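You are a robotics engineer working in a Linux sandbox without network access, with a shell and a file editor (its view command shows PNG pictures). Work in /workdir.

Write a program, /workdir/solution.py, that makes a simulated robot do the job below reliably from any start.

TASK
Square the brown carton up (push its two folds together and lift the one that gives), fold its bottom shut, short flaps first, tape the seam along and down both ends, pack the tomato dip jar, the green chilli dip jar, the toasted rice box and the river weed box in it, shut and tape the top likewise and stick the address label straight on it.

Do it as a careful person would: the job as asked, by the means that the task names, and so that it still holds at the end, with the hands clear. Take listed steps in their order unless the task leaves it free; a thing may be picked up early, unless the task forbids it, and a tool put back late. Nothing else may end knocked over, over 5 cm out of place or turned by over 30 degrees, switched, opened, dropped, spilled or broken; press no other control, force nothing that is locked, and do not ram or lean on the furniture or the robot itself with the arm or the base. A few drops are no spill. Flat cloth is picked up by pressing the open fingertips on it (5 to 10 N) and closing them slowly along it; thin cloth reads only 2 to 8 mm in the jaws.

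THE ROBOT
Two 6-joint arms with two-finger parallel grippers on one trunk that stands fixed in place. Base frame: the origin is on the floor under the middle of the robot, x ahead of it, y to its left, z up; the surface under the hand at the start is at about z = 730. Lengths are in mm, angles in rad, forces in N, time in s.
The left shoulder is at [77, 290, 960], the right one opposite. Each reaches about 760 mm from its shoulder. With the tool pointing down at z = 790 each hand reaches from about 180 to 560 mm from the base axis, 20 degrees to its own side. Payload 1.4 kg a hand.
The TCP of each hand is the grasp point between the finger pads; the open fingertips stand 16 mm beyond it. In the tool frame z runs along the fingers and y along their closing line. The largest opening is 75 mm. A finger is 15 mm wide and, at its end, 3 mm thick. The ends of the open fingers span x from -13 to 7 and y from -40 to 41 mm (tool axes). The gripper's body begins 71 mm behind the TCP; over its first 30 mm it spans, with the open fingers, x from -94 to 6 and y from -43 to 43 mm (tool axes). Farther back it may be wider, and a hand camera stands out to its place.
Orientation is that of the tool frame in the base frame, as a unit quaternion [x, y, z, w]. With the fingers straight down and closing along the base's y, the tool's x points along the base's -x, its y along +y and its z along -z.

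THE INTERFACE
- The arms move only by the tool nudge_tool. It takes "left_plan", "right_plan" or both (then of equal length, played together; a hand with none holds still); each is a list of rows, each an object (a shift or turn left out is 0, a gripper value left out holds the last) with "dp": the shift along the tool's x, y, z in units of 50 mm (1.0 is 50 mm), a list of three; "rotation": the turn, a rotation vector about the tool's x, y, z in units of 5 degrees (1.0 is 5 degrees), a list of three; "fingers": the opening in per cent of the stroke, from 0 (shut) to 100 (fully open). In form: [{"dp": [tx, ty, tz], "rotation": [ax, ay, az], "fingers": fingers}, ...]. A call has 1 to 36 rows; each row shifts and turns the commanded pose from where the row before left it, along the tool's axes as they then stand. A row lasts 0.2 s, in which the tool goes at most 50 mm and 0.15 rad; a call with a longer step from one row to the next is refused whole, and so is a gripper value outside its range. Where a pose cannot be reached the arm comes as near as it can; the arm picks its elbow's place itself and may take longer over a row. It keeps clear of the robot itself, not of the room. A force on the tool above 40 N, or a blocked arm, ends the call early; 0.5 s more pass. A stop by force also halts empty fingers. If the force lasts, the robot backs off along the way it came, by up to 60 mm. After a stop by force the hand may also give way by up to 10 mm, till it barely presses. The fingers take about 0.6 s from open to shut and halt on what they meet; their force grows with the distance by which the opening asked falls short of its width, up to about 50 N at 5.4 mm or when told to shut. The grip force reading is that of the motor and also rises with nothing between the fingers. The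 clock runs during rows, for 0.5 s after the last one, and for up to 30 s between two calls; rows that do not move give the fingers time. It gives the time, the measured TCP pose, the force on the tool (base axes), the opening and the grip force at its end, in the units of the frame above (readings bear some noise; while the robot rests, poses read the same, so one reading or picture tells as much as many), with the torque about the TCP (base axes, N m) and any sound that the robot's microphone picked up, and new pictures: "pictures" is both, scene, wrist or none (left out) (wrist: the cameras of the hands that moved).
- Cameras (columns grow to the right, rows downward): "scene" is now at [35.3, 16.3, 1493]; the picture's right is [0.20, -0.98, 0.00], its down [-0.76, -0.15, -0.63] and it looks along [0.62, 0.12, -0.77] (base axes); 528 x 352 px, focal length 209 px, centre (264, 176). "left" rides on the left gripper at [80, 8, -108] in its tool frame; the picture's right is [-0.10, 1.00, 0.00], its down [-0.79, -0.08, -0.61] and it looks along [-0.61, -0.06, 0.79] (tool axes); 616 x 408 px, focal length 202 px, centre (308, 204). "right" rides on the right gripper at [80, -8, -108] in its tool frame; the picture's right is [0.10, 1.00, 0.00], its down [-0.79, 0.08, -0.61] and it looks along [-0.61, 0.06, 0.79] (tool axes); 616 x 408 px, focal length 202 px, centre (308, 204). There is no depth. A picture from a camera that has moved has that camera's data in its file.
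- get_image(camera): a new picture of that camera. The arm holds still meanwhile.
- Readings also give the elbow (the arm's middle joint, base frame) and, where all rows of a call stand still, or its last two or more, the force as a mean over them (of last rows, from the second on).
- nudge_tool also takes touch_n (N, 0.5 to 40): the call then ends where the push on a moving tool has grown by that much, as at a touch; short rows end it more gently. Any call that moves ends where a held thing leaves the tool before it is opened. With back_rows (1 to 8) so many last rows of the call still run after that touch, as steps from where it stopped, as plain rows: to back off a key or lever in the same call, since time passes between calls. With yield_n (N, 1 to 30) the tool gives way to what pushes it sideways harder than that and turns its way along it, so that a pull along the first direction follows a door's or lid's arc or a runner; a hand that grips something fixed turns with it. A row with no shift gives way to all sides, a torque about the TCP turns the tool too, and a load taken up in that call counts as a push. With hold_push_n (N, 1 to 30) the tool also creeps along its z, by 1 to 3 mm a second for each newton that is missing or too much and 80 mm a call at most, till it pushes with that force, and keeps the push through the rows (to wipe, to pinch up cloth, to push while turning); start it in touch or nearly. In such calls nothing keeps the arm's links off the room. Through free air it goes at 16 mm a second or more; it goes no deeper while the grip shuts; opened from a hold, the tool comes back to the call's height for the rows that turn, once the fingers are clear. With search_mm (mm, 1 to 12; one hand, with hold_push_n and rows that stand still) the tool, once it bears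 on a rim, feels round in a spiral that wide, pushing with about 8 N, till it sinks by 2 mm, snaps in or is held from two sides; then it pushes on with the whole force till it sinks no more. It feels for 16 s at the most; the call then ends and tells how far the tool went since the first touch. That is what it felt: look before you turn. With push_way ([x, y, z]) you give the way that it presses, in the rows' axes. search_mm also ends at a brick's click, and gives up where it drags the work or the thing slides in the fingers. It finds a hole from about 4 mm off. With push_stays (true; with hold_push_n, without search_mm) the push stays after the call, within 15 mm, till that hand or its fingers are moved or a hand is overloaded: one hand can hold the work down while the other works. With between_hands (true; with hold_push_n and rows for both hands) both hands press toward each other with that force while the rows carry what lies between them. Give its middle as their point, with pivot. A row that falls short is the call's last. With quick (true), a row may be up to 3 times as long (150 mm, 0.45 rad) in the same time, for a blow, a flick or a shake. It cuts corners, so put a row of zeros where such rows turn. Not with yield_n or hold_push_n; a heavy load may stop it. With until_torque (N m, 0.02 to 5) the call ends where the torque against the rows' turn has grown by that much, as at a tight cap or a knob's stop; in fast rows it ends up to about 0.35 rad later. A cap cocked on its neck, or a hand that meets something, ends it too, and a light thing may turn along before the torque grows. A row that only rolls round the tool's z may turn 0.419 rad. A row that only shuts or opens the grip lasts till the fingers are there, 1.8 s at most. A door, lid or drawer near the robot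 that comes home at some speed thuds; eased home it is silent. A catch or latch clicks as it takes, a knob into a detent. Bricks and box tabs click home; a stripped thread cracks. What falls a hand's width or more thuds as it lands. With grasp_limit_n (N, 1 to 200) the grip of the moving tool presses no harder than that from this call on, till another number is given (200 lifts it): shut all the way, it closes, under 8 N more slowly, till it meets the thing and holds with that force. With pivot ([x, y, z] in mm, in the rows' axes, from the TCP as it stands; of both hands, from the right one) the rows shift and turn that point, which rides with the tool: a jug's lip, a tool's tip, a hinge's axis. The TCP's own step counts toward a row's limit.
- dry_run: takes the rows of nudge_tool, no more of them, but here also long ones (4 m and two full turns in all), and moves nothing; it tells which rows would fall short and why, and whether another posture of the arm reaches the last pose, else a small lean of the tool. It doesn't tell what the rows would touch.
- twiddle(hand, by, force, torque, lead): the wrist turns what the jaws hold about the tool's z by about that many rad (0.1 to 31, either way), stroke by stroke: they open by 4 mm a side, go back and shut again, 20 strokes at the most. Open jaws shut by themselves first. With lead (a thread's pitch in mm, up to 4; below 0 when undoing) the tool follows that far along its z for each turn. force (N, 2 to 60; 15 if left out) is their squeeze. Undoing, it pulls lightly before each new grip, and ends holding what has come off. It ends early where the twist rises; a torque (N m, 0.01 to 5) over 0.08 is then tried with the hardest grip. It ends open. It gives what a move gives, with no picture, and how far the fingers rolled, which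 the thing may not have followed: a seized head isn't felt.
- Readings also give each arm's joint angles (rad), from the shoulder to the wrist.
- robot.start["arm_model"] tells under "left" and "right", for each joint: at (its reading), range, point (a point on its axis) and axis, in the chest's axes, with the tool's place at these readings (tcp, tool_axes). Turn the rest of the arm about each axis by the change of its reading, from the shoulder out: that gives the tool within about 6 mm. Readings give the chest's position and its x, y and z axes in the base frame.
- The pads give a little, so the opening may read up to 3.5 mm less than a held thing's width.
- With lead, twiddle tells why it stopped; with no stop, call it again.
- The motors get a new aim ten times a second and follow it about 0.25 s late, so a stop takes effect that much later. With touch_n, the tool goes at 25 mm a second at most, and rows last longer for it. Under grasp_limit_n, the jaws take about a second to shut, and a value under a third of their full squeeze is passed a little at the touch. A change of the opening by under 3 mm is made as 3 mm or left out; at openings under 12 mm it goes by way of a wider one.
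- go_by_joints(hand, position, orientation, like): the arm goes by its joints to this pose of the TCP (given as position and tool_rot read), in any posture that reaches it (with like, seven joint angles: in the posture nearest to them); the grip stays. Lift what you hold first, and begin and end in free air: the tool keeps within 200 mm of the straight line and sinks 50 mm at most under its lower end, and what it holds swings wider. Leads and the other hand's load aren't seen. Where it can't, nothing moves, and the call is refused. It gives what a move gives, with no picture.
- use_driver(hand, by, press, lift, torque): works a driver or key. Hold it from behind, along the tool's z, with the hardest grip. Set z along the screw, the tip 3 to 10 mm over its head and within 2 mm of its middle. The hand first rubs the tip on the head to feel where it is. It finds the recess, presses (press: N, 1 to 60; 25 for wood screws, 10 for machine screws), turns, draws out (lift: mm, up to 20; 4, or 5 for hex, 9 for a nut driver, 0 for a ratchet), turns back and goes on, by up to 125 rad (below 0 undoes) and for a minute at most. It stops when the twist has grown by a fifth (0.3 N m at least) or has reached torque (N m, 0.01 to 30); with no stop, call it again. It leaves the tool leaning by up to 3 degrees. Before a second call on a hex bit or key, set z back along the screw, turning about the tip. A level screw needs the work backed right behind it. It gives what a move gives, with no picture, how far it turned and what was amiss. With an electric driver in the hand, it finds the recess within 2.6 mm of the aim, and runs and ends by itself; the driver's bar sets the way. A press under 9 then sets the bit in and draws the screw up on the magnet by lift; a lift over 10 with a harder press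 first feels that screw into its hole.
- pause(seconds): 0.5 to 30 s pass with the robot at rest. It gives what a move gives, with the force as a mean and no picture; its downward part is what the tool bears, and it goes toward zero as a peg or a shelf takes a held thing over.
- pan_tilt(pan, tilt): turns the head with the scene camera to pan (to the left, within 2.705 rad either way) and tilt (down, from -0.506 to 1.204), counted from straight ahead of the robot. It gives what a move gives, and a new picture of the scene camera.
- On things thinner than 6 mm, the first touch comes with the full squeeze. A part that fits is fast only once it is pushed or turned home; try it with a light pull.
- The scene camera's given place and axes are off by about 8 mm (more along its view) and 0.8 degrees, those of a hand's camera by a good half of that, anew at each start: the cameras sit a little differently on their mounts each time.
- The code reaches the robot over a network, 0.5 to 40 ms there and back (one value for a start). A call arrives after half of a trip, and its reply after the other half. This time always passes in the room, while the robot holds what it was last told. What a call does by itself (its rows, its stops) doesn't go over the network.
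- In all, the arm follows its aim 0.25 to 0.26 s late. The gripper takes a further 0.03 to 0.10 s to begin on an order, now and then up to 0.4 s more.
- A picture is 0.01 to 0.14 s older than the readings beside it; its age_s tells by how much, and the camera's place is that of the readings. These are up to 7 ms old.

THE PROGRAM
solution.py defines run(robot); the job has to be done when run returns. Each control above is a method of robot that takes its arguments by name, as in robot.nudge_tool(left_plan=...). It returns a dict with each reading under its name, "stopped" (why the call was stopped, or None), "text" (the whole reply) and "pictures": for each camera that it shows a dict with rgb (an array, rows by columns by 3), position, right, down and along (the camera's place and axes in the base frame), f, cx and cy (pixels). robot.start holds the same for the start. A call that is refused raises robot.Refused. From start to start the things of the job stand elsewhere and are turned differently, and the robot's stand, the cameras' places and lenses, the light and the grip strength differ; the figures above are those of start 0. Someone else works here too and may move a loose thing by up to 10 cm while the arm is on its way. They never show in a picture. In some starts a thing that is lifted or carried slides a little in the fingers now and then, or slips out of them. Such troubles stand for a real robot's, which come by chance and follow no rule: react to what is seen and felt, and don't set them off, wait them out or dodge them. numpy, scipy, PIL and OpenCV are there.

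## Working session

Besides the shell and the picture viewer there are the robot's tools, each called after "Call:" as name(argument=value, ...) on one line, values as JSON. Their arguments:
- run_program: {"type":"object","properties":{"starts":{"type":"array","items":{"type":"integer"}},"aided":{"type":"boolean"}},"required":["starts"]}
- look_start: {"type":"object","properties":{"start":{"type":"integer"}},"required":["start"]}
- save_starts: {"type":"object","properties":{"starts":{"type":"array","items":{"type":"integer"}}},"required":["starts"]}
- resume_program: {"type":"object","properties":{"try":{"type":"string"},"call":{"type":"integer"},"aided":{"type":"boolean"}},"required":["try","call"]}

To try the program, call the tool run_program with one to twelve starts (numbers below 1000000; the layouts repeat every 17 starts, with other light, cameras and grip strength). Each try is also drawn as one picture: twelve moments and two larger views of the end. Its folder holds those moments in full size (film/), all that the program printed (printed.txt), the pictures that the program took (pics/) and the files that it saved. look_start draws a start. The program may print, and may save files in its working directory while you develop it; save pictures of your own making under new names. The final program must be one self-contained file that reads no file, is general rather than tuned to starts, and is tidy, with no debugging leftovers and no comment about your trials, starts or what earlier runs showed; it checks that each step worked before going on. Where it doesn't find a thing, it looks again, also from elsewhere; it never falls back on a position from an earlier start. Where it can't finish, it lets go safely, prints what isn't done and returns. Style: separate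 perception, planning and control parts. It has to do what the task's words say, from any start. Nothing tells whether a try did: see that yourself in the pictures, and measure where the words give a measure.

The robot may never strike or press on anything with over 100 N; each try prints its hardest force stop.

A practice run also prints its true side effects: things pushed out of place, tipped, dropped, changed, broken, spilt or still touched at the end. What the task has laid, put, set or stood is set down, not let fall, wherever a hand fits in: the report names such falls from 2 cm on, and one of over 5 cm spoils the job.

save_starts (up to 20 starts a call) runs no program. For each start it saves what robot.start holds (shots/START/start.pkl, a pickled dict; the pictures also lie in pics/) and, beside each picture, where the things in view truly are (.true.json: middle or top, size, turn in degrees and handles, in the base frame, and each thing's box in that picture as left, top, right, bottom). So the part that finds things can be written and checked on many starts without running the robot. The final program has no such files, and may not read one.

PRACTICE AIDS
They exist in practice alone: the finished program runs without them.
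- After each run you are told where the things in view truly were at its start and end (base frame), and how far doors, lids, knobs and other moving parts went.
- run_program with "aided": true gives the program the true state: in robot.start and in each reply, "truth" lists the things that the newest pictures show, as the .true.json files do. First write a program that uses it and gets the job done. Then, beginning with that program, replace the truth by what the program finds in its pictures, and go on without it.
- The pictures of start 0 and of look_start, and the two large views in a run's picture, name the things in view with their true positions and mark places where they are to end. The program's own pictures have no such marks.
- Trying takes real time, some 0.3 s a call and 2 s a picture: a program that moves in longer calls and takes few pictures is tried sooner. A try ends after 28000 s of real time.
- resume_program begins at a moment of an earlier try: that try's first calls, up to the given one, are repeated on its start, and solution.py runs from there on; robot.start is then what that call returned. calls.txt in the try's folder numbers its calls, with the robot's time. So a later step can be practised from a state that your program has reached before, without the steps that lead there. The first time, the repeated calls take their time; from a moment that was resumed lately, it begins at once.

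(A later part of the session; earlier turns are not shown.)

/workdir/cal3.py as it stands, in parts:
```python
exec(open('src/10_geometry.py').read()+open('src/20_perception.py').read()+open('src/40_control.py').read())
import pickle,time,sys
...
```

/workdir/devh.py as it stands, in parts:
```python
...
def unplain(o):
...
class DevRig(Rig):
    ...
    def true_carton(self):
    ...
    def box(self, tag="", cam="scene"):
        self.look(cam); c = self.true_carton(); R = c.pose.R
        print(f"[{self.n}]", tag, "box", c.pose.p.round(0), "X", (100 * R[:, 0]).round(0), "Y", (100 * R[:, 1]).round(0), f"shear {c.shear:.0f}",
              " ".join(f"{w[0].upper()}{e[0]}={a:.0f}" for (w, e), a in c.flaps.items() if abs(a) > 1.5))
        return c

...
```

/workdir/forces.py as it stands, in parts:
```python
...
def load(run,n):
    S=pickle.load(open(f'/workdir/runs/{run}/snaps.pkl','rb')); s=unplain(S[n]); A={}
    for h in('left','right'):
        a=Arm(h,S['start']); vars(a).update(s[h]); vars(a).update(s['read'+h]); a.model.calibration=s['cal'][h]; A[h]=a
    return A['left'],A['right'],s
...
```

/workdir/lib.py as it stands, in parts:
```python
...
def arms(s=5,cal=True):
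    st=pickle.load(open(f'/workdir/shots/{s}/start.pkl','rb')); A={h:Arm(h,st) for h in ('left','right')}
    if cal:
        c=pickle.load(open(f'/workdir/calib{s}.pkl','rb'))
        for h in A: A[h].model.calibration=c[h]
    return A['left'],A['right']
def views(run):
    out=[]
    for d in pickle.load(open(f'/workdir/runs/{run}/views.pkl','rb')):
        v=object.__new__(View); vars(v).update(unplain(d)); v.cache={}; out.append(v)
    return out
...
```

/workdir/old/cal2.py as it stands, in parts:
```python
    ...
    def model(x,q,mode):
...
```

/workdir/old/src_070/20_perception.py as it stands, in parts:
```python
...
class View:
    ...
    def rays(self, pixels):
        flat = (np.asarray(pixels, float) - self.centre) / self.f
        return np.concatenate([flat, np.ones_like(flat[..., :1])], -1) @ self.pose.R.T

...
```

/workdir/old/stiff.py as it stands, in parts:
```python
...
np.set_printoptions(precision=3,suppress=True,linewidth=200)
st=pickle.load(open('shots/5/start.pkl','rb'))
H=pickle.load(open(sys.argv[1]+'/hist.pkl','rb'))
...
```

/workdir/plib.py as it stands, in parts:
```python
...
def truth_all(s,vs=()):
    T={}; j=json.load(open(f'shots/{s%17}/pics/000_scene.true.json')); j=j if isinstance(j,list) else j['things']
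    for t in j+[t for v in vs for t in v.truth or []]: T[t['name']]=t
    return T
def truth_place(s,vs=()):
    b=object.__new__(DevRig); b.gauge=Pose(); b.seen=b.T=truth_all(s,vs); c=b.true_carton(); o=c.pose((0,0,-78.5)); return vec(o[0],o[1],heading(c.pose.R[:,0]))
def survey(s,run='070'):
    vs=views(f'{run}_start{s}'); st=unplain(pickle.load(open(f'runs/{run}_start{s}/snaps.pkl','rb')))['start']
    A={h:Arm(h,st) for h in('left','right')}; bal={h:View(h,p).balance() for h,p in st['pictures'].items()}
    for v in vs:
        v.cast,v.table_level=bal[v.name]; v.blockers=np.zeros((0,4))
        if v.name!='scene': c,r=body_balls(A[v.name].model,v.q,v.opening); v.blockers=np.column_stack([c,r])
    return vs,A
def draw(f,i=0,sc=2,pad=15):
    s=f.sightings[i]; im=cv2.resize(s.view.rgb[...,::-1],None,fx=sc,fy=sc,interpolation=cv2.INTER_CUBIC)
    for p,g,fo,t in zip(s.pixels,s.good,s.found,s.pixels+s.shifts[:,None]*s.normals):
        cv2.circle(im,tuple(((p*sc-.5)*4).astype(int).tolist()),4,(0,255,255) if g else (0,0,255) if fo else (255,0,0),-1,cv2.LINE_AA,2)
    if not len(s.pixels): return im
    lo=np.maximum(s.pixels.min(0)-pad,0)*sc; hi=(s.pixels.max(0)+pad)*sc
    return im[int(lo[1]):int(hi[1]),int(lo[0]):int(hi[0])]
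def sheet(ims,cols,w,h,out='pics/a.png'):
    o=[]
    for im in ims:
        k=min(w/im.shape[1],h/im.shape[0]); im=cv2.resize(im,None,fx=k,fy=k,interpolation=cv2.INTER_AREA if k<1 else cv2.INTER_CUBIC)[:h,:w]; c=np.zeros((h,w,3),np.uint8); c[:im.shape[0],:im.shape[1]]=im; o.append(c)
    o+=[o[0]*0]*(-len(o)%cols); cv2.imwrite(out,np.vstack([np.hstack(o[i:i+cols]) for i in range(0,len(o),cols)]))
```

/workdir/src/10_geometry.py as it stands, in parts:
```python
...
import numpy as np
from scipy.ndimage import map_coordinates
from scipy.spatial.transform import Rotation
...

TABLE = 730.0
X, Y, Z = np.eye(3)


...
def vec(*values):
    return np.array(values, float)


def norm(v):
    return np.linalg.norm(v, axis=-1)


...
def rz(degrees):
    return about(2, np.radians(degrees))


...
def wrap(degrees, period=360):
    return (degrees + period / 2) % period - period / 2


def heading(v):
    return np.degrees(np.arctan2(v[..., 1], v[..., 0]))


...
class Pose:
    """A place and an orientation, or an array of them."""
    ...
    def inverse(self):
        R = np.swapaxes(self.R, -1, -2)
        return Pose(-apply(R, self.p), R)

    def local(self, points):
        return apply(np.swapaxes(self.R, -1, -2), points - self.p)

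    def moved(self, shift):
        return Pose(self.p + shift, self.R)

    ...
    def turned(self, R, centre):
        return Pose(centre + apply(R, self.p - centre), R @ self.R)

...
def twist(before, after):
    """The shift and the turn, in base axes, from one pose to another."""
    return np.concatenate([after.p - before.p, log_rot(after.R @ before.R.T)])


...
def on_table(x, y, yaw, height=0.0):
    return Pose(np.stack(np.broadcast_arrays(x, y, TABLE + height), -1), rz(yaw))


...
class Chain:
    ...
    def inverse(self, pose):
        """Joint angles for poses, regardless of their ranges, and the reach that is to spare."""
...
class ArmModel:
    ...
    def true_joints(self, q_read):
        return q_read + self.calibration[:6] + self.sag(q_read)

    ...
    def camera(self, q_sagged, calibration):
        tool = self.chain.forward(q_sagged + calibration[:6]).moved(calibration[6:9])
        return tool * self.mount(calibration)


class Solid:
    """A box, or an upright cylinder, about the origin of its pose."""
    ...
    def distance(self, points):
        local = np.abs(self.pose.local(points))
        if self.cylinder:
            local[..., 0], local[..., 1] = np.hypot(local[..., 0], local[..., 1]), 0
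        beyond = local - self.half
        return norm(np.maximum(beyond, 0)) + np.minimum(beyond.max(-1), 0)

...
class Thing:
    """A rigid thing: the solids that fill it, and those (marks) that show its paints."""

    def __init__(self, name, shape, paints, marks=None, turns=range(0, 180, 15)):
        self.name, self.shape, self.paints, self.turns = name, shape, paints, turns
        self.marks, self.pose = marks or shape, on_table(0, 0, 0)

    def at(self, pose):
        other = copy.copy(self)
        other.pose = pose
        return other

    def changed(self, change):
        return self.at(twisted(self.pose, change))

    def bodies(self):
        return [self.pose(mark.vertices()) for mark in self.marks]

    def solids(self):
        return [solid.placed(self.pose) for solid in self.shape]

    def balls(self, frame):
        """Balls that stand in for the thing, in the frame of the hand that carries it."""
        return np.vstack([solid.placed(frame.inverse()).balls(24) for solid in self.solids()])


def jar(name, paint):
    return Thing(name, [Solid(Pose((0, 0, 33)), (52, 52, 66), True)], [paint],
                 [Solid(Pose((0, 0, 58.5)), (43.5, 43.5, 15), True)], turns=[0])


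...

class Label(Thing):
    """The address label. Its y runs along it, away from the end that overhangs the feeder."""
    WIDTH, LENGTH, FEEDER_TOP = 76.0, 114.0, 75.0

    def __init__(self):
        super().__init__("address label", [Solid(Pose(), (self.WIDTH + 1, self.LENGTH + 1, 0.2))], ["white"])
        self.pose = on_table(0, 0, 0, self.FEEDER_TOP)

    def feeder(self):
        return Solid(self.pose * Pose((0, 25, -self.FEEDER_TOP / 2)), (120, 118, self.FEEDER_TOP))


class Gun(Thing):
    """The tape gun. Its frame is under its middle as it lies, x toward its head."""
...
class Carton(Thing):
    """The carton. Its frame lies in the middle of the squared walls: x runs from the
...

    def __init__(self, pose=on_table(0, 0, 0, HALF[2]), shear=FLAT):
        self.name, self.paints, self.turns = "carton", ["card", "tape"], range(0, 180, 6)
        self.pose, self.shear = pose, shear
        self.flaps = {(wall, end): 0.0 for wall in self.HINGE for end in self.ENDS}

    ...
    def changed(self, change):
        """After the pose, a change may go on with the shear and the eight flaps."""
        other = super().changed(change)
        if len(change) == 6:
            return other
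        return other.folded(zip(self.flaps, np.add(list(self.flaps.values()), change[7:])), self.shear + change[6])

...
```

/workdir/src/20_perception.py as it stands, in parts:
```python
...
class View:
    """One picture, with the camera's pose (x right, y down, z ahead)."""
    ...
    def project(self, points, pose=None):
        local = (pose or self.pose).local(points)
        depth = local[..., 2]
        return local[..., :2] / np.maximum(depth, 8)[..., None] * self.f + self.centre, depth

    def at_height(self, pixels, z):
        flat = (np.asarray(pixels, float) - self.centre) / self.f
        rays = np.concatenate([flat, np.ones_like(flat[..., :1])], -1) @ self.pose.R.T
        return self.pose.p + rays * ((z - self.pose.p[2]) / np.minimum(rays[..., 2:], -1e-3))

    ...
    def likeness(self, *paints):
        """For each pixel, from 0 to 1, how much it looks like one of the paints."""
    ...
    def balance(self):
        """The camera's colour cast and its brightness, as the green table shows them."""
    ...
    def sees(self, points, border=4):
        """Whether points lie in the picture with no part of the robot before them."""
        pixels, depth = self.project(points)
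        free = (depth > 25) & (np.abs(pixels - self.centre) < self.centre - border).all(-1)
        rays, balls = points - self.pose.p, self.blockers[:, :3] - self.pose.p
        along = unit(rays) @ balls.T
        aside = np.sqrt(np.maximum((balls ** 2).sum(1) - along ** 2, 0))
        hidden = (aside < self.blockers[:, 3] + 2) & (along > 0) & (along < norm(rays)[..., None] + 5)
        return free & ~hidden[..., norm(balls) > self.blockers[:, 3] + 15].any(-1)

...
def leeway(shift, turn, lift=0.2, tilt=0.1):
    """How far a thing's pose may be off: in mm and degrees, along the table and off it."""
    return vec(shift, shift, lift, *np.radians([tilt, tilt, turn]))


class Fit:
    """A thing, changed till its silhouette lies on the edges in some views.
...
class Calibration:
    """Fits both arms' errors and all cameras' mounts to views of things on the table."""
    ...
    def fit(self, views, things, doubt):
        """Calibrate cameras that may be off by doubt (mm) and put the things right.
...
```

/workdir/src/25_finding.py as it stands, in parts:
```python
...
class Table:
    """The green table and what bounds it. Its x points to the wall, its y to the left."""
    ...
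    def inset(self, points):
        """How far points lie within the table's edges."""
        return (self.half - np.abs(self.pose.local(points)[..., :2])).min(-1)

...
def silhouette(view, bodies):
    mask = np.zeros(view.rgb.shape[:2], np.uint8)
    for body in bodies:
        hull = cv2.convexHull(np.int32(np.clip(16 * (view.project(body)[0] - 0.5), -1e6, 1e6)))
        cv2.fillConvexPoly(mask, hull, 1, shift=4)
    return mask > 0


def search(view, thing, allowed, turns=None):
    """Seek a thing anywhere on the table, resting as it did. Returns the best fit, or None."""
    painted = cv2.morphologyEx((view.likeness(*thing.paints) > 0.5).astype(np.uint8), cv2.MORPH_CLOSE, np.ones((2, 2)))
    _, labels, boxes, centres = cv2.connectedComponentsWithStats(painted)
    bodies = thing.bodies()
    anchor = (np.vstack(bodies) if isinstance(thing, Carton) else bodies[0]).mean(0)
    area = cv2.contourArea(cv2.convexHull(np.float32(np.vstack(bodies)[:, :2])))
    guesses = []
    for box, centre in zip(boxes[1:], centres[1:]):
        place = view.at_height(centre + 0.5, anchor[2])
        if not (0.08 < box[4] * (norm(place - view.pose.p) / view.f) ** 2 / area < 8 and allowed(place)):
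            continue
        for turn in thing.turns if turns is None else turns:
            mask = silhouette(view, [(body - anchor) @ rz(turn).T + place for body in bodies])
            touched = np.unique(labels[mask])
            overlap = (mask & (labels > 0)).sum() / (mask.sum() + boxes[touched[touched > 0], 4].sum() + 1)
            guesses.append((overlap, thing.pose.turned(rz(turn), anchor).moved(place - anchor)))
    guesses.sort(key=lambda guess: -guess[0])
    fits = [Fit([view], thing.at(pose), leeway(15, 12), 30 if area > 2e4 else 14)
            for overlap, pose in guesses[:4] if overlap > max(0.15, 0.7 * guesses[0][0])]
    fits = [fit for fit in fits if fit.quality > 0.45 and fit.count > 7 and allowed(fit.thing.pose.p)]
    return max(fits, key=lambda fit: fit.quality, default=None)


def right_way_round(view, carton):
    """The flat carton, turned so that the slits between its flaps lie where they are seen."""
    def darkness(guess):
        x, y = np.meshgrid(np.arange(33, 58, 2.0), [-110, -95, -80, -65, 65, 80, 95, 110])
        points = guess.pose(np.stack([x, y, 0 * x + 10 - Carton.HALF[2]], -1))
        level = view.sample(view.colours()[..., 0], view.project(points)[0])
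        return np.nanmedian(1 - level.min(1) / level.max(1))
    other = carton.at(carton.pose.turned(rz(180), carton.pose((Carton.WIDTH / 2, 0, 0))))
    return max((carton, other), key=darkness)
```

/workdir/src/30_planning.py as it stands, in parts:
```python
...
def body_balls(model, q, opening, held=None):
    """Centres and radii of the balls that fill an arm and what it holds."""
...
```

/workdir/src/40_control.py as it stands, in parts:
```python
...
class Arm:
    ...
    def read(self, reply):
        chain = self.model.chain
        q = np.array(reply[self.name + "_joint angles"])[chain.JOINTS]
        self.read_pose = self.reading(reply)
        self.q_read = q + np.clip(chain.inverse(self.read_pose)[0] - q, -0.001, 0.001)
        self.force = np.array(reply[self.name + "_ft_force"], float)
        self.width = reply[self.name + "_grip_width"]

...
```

View /workdir/pics/a.png

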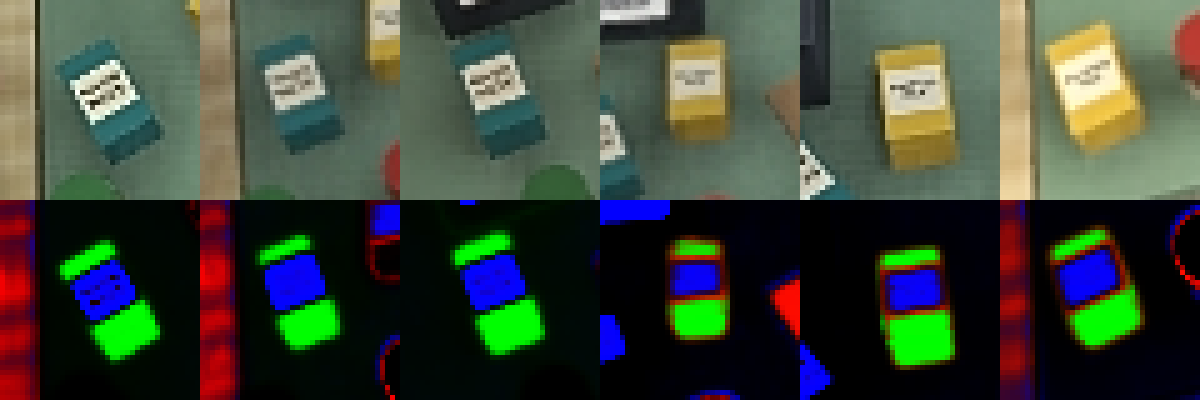

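```bash
cd /workdir && python - <<'EOF'
s=open('src/25_finding.py').read()
a=s.index('def search('); b=s.index('def right_way_round')
s=s[:a]+'''def blobs(view, paint, gap):
    """The convex patches of a paint; parts that are under gap pixels apart count as one."""
    painted = cv2.morphologyEx(np.uint8(view.likeness(paint) > 0.5), cv2.MORPH_OPEN, np.ones((2, 2)), anchor=(0, 0))
    count, labels = cv2.connectedComponents(cv2.dilate(painted, np.ones((gap, gap))))
    filled = np.zeros_like(labels)
    for k, window in enumerate(find_objects(labels), 1):
        points = cv2.findNonZero(np.uint8(labels[window] == k) & painted[window])
        cv2.fillConvexPoly(filled, cv2.convexHull(points + (window[1].start, window[0].start)), k)
    return filled


def search(view, thing, allowed, turns=None):
    """Seek a thing anywhere on the table, resting as it did. Returns the best fit, or None."""
    bodies = thing.bodies()
    anchor = (np.vstack(bodies) if isinstance(thing, Carton) else bodies[0]).mean(0)
    area = cv2.contourArea(cv2.convexHull(np.float32(np.vstack(bodies)[:, :2])))
    labels = blobs(view, thing.paints[0], 1 + int(thing.PRINT * view.f / (view.pose.p[2] - anchor[2] + 60)))
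    sizes, guesses = np.bincount(labels.ravel()), []
    for k in np.nonzero(sizes[1:] > 15)[0] + 1:
        place = view.at_height(np.argwhere(labels == k).mean(0)[::-1], anchor[2])
        if not (0.15 < sizes[k] * (norm(place - view.pose.p) / view.f) ** 2 / area < 8 and allowed(place)):
            continue
        for turn in thing.turns if turns is None else turns:
            mask = silhouette(view, [(body - anchor) @ rz(turn).T + place for body in bodies])
            touched = np.unique(labels[mask])
            overlap = (mask & (labels > 0)).sum() / (mask.sum() + sizes[touched[touched > 0]].sum() + 1)
            guesses.append((overlap, thing.pose.turned(rz(turn), anchor).moved(place - anchor)))
    guesses.sort(key=lambda guess: -guess[0])
    fits = [Fit([view], thing.at(pose), leeway(15, 12), 30 if area > 2e4 else 14)
            for overlap, pose in guesses[:4] if overlap > max(0.15, 0.7 * guesses[0][0])]
    fits = [fit for fit in fits if fit.quality > 0.45 and fit.count > 7 and allowed(fit.thing.pose.p)]
    return max(fits, key=lambda fit: fit.quality, default=None)


'''+s[b:]
open('src/25_finding.py','w').write(s)
s=open('src/10_geometry.py').read()
s=s.replace("from scipy.ndimage import map_coordinates","from scipy.ndimage import find_objects, map_coordinates")
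s=s.replace('''that show its paints."""

''','''that show its paints."""
    PRINT = 0.0

''')
a=s.index('def jar('); b=s.index('class Label')
s=s[:a]+'''class Jar(Thing):
    def __init__(self, name, paint):
        super().__init__(name, [Solid(Pose((0, 0, 33)), (52, 52, 66), True)], [paint],
                         [Solid(Pose((0, 0, 58.5)), (43.5, 43.5, 15), True)], turns=[0])


class Packet(Thing):
    """A small box. A white print, so many mm long, parts its paint."""
    PRINT = 50.0

    def __init__(self, name, paint, size):
        middle = Pose((0, 0, size[2] / 2))
        super().__init__(name, [Solid(middle, size)], [paint, "white"], [Solid(middle, vec(*size) - (1, 1.5, 1))])


GOODS = [Jar("tomato dip jar", "red"), Jar("green chilli dip jar", "green"),
         Packet("river weed box", "teal", (45, 85, 35)), Packet("toasted rice box", "yellow", (45, 75, 40))]


'''+s[b:]
open('src/10_geometry.py','w').write(s)
s=open('src/20_perception.py').read()
s=s.replace('''        rays, balls = points - self.pose.p, self.blockers[:, :3] - self.pose.p
''','''        rays, balls = points - self.pose.p, self.blockers[:, :3] - self.pose.p
        free &= self.pose.p[0] + rays[..., 0] * np.clip(
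            (self.pose.p[2] - PLATE_TOP) / np.maximum(-rays[..., 2], 1), 0, 1) > PLATE_FRONT + 4
''')
open('src/20_perception.py','w').write(s)
s=open('src/10_geometry.py').read()
s=s.replace("TABLE = 730.0\n","TABLE = 730.0\nPLATE_FRONT, PLATE_TOP = 175.0, 896.0\n")
open('src/10_geometry.py','w').write(s)
EOF
cat > t.py <<'EOF'
from plib import *
def report(s,vs,found,tag=''):
    T=truth_all(s,vs); o=''; pl=truth_place(s,vs); G=on_table(*pl)*on_table(*found[0].pose.p[:2],heading(found[0].pose.R[:,0])).inverse()
    for x in found[1:]:
        t=T.get('red '+x.name,T.get(x.name)); P=G*x.pose
        if t: o+=f' | {x.name[:4]} {(P.p[:2]-t["centre"][:2]).round(0)}{"" if "jar" in x.name else round(wrap(heading(P.R[:,0])-t["yaw"],360 if x.name=="tape gun" else 180))}'
    print(s,tag,len(found),(found[0].pose.p[:2]-pl[:2]).round(0),o)
for s in range(9):
    vs,A=survey(s); v=vs[2]; tb=Table(v); found=[]
    for th in [Carton(),Gun(),Label(),*GOODS]:
        f=search(v,th,lambda p:tb.inset(p)>-10 and all(so.distance(p*(1,1,0)+Z*750)>0 for x in found[1:] for so in x.solids()) and tb.leaflet[0].local(p)[0]<40+200*(abs(tb.leaflet[0].local(p)[1])>tb.leaflet[1]/2))
        if f: found.append(right_way_round(v,f.thing) if th.name=='carton' else f.thing)
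    if len(found)<7 or len(vs)>3: report(s,vs,found)
    if len(vs)>3:
        C=Calibration({h:a.model for h,a in A.items()}); t=time.time(); old=v.pose
        ok=C.fit(vs,found[:1],18)
        for x in found[1:]: x.pose=x.pose.moved(v.at_height(v.project(x.pose.p,old)[0],x.pose.p[2])-x.pose.p)
        report(s,vs,found,len(ok))
        for d in (5,2): ok=C.fit(vs,found,d); report(s,vs,found,f'{len(ok)} {time.time()-t:.0f}s')
        print('   z',np.array([Fit([w for w in vs[3:] if w.sees(x.pose.p[None]+30*Z,25)[0]],x,leeway(5,3,10),8).change[2] for x in found]))
        pickle.dump(dict(left=A['left'].model.calibration,right=A['right'].model.calibration,scene=C.scene,place=vec(*found[0].pose.p[:2],heading(found[0].pose.R[:,0])),true=truth_place(s,vs)),open(f'calib{s}.pkl','wb'))
EOF
cp calib5.pkl old/calib5_old.pkl; python t.py
```

```text
0  6 [ 2. -6.]  | tape [-4. -2.]0 | toma [2. 3.] | gree [4. 3.] | rive [4. 0.]0 | toas [4. 0.]4
0 26 6 [ 0. -3.]  | tape [-1.  2.]2 | toma [-1.  0.] | gree [-1.  1.] | rive [-1.  0.]1 | toas [0. 1.]5
0 26 6s 6 [-1. -3.]  | tape [-1.  1.]1 | toma [-0. -0.] | gree [-0. -0.] | rive [-1. -1.]0 | toas [-0.  0.]1
0 26 7s 6 [-2. -3.]  | tape [-1.  1.]1 | toma [-0. -0.] | gree [-0. -0.] | rive [-1. -1.]0 | toas [-0. -0.]1
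   z [ 0.  -2.6 -1.  -2.6 -1.6 -1.2]
1  6 [3. 4.]  | toma [ 7. -4.] | gree [ 9. -3.] | rive [12. -2.]0 | toas [14. -4.]-2
2  5 [12. -2.]  | toma [16. -3.] | gree [19.  1.] | rive [16. -5.]-3 | toas [15. -2.]-2
3  6 [ 7. -5.]  | toma [ 1. -2.] | gree [ 1. -2.] | rive [ 2. -3.]-1 | toas [ 2. -6.]-4
4  6 [2. 3.]  | toma [ 7. -0.] | gree [ 8. -1.] | rive [11. -2.]0 | toas [10. -9.]2
5  6 [-11.   1.]  | tape [ 1. -6.]-1 | toma [ 9. -4.] | gree [ 8. -2.] | rive [ 9. -3.]-1 | toas [12. -3.]2
5 27 6 [-2. -1.]  | tape [-1.  1.]0 | toma [-2. -1.] | gree [-2. -1.] | rive [-3.  2.]0 | toas [1. 3.]2
5 27 5s 6 [-3. -2.]  | tape [-1.  0.]0 | toma [-1. -2.] | gree [-0. -1.] | rive [-2. -0.]0 | toas [-0.  0.]0
5 27 7s 6 [-3. -1.]  | tape [-1.  1.]0 | toma [-1. -1.] | gree [-0. -1.] | rive [-2. -0.]0 | toas [-0.  0.]0
   z [ 0.1 -3.  -3.  -2.8 -2.  -2.3]
6  6 [-4. 19.]  | toma [13. -2.] | gree [16.  1.] | rive [20. -3.]-1 | toas [22. -5.]0
7  6 [-10.  -5.]  | tape [ 2. -7.]1 | toma [ 5. -4.] | gree [ 6. -3.] | rive [ 5. -3.]1 | toas [ 7. -4.]-1
7 27 6 [-1. -3.]  | tape [1. 2.]1 | toma [-3. -1.] | gree [-3. -0.] | rive [-3.  1.]1 | toas [-1.  2.]0
7 27 5s 6 [-3. -5.]  | tape [-1. -0.]1 | toma [-1. -1.] | gree [-0. -1.] | rive [-0. -1.]0 | toas [-0.  0.]0
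7 27 7s 6 [-4. -4.]  | tape [-1. -0.]1 | toma [-1. -1.] | gree [-1. -1.] | rive [-0. -1.]0 | toas [-0.  0.]0
   z [ 0.1 -1.  -1.8 -2.9 -1.6 -1.8]
8  6 [22.  7.]  | toma [-2.  1.] | gree [-4.  6.] | rive [ 0. -2.]-1 | toas [4. 3.]0
```

```bash
cd /workdir && python - <<'EOF'
s=open('src/25_finding.py').read()
s=s.replace('''    count, labels = cv2.connectedComponents(cv2.dilate(painted, np.ones((gap, gap))))
    filled = np.zeros_like(labels)
    for k, window in enumerate(find_objects(labels), 1):
''','''    labels = cv2.connectedComponents(cv2.dilate(painted, np.ones((gap, gap))))[1]
    filled = np.zeros_like(labels)
    for k, window in sorted(enumerate(find_objects(labels), 1), key=lambda item: -labels[item[1]].size):
''')
open('src/25_finding.py','w').write(s)
s=open('src/10_geometry.py').read()
s=s.replace("pose=on_table(0, 0, 0, HALF[2]), shear=FLAT","pose=on_table(0, 0, 0, HALF[2] + 2.2), shear=FLAT")
open('src/10_geometry.py','w').write(s)
EOF
python t.py | grep -A1 " 7s\| [1-6] \[\| [89]s"; cp t.py t_survey.py
cat > t.py <<'EOF'
from plib import *
import glob
st=pickle.load(open('shots/5/start.pkl','rb')); bal={h:View(h,p).balance() for h,p in st['pictures'].items()}
cal=pickle.load(open('calib5.pkl','rb')); G=on_table(*cal['place'])*on_table(*cal['true']).inverse(); L,R=arms(5); C=Calibration({'left':L.model,'right':R.model}); C.scene=cal['scene']
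rng=np.random.default_rng(0); ims=[]
for run in ('019','029','031','040','043','054','061','064','069'):
    sn=pickle.load(open(f'runs/{run}_start5/snaps.pkl','rb'))
    try: vs=views(run+'_start5')
    except Exception: continue
    b=object.__new__(DevRig); b.gauge=G; b.T={}
    sc=[v for v in vs if v.name=='scene']
    for v in [sc[-1],sc[len(sc)//2]]+[v for v in vs if v.name!='scene'][-1:]:
        w=min(sc,key=lambda w:abs(w.n-v.n)); s=unplain(sn[v.n]); b.T=dict(s['T']); b.seen={t['name']:t for t in w.truth}; b.T.update(b.seen)
        try: c=b.true_carton()
        except Exception: continue
        v.cast,v.table_level=bal[v.name]; v.pose=C.camera(v)
        v.blockers=np.vstack([np.column_stack(body_balls(a.model,a.model.true_joints(s['read'+a.name]['q_read']),s['read'+a.name]['width'])) for a in (L,R)])
        sp=np.r_[leeway(10,5,1,1),4,[10]*8]; g=c.changed(np.r_[leeway(8,4,0,0),3,[6]*8]*rng.normal(size=15)); t=time.time()
        f=Fit([v],g,sp,25); e=f.thing; d=twist(c.pose,e.pose)
        print(run,v.name[0],d[:3].round(0),np.degrees(d[3:]).round(0),round(e.shear-c.shear),np.array([e.flaps[k]-c.flaps[k] for k in c.flaps]).round(0),f'q{f.quality:.2f} n{f.count} {time.time()-t:.1f}s'); ims.append(draw(f,0,3))
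sheet(ims[:20],5,290,240)
EOF
python t.py
```

```text
0  6 [ 2. -6.]  | tape [-4. -2.]0 | toma [2. 3.] | gree [4. 3.] | rive [3. 0.]0 | toas [3. 1.]4
0 26 6 [-0. -3.]  | tape [1. 0.]2 | toma [-0.  0.] | gree [0. 2.] | rive [-0.  1.]1 | toas [2. 1.]5
0 26 6s 6 [-1. -3.]  | tape [ 1. -1.]1 | toma [-0.  0.] | gree [-0.  1.] | rive [-0.  0.]0 | toas [0. 0.]1
0 26 8s 6 [-1. -3.]  | tape [ 1. -1.]1 | toma [-0.  0.] | gree [-0.  1.] | rive [-0.  0.]0 | toas [1. 1.]1
   z [-0.3 -0.7  0.4 -1.5 -0.3  0.5]
1  6 [3. 4.]  | toma [ 7. -3.] | gree [ 9. -3.] | rive [12. -2.]0 | toas [15. -4.]-2
2  5 [11. -2.]  | toma [17. -3.] | gree [20.  1.] | rive [17. -4.]-3 | toas [16. -2.]-2
3  6 [ 7. -5.]  | toma [ 0. -2.] | gree [ 1. -2.] | rive [ 1. -3.]-1 | toas [ 1. -6.]-4
4  6 [2. 3.]  | toma [ 6. -0.] | gree [ 7. -1.] | rive [11. -3.]0 | toas [10. -9.]2
5  6 [-11.   0.]  | tape [ 1. -5.]-1 | toma [ 9. -3.] | gree [ 8. -2.] | rive [ 9. -2.]-1 | toas [12. -3.]2
5 27 6 [-2. -1.]  | tape [ 1. -1.]0 | toma [-0. -0.] | gree [-1. -0.] | rive [-1.  2.]0 | toas [3. 3.]2
5 27 6s 6 [-3. -1.]  | tape [ 0. -1.]0 | toma [ 0. -0.] | gree [1. 0.] | rive [-0.  1.]0 | toas [1. 1.]0
5 27 8s 6 [-3. -1.]  | tape [ 0. -0.]0 | toma [ 1. -0.] | gree [1. 0.] | rive [-0.  1.]0 | toas [1. 1.]0
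   z [ 0.1 -1.  -1.1 -0.9 -0.2 -0.5]
6  6 [-4. 19.]  | toma [13. -2.] | gree [15.  0.] | rive [19. -3.]-1 | toas [22. -5.]0
7  6 [-10.  -5.]  | tape [ 2. -6.]1 | toma [ 4. -3.] | gree [ 5. -2.] | rive [ 5. -3.]1 | toas [ 6. -3.]0
7 27 6 [-1. -3.]  | tape [2. 0.]1 | toma [-1. -1.] | gree [-1.  0.] | rive [-2.  1.]1 | toas [1. 2.]0
7 27 6s 6 [-3. -4.]  | tape [ 0. -2.]1 | toma [-0. -0.] | gree [1. 0.] | rive [ 1. -0.]0 | toas [1. 1.]0
7 27 8s 6 [-4. -4.]  | tape [ 0. -2.]1 | toma [ 0. -0.] | gree [1. 0.] | rive [ 1. -0.]0 | toas [1. 1.]0
   z [-0.1  0.5 -0.  -0.5  0.7 -0.1]
8  6 [21.  7.]  | toma [-0.  2.] | gree [-3.  7.] | rive [ 2. -2.]-1 | toas [6. 3.]0
019 s [ 0. -1.  0.] [0. 0. 1.] 0 [ 4. -6.  0. -2. -6. -3.  1.  1.] q0.94 n170 0.1s
019 s [-0. -4.  0.] [1. 1. 0.] 2 [ 5.  2.  4. -2. -7. -6.  5.  2.] q0.94 n168 0.1s
029 s [ 1. -1.  0.] [-0.  0.  1.] 0 [ 1.  4.  9. -8.  2. -0. -1. -0.] q0.86 n89 0.1s
029 s [ 2.  2. -0.] [ 0. -0.  0.] 0 [-3. -2. -2. -1.  2.  2.  2.  2.] q0.87 n125 0.1s
031 s [ 3. -4. -0.] [0. 0. 0.] 4 [ 7. -1. -2. -2.  4.  6. -4.  7.] q0.90 n95 0.1s
031 s [-0. -2.  0.] [-0.  0.  0.] -1 [-4.  1. -1. -1.  3.  8.  1. 10.] q0.94 n87 0.1s
040 s [10. -1.  0.] [ 0. -0.  0.] 0 [ -9.  -9.  -8.  -0.   6.  -1. -10.  -0.] q0.84 n178 0.1s
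040 s [ 1. -2. -0.] [ 0. -0.  0.] 0 [-4. -1.  5.  4. -2.  4.  3.  1.] q0.93 n154 0.1s
043 s [ 3. -1. -0.] [ 0. -0.  0.] 0 [ 2. -1. -7. -4. -7.  2.  7.  5.] q0.95 n181 0.1s
043 s [ 3. -1. -0.] [ 0. -0.  0.] 1 [  2.  -1.   2.  -4. -12.  -1.  -4.   9.] q0.96 n174 0.1s
054 s [ 1. -2. -0.] [ 0. -0.  0.] 0 [ -5.   1. -12.   3.  -4.  -7.  -1.   0.] q0.97 n213 0.1s
054 s [ 1. -1.  0.] [ 1. -0.  1.] 0 [ -6.   3.   3.  -0.  -4.  -5. -12.   1.] q0.76 n148 0.1s
054 l [-0. -2.  0.] [-1.  0. -0.] 0 [  2.   1.  -4. -12.   2.   2.  -0.  -2.] q0.97 n217 0.1s
061 s [ 2. -3.  0.] [ 0. -0.  0.] 0 [-11.  -1.   5.  -7.  -7. -12.  -3.   0.] q0.92 n145 0.1s
061 s [ 1. -0.  0.] [ 0. -0.  0.] 0 [-10.  -1.  18.  -3. -10.  -4.   4.   0.] q0.88 n126 0.1s
061 r [ 1. -1.  1.] [0. 1. 0.] 2 [  7.   1.  -7.  -7.  -2.  -6. -19.  -7.] q0.73 n162 0.1s
064 s [ 2. -1. -0.] [-0.  0.  0.] 1 [ 17.  -3.  -6.  -1. -11.   3.  -6.   5.] q0.94 n186 0.1s
064 s [ 1. -2.  0.] [ 0. -1.  0.] 1 [ -3.  -2.  -7.  -1.  -1. -12.  -5.   0.] q0.71 n156 0.1s
064 r [-0. -0. -0.] [ 0. -3.  0.] 1 [ -8.   2.   9.  -0.  -2.  -1.  -4. -18.] q0.80 n150 0.1s
069 s [ 3. -4. -0.] [1. 0. 1.] -1 [ 4.  1. -9.  2. -2.  1. -6.  1.] q0.91 n204 0.1s
069 s [ 2. -1.  0.] [-0.  0. -0.] 1 [ -9.  -1.   2.  -1. -12.   2.  -7.   4.] q0.94 n202 0.1s
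```

View /workdir/pics/a.png

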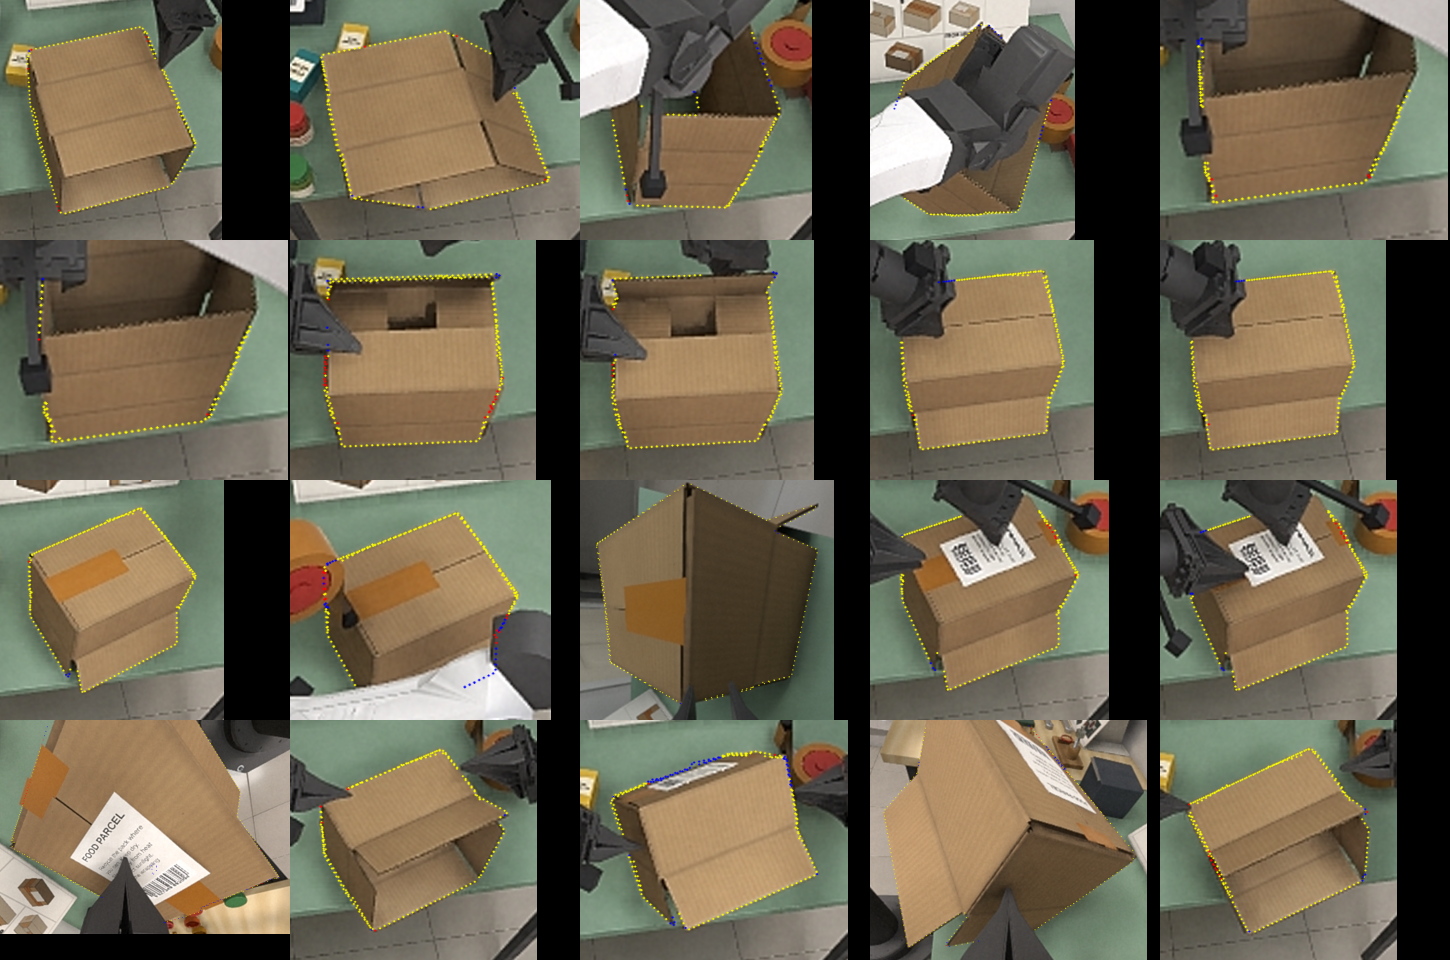

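```bash
cd /workdir && ls && wc -l src/*.py devh.py xlib.py x.py && cat mk.sh
```

```text
__pycache__
cal1.pkl
cal1.py
cal3.py
cal4.py
cal5.pkl
cal5.py
cal6.py
calib0.pkl
calib11.pkl
calib13.pkl
calib5.pkl
calib7.pkl
crop.py
devh.py
fake.py
forces.py
kin.py
last.sh
lib.py
maps.py
mk.sh
mont.py
old
pics
plib.py
runs
shots
solution.py
src
start0
summ.py
t.py
t_survey.py
things.pkl
view.py
x.py
xlib.py
  464 src/10_geometry.py
  321 src/20_perception.py
  102 src/25_finding.py
  169 src/30_planning.py
  212 src/40_control.py
  189 devh.py
  223 xlib.py
   31 x.py
 1711 total
cat src/*.py devh.py xlib.py ${1:-x.py} > solution.py && python fake.py
```

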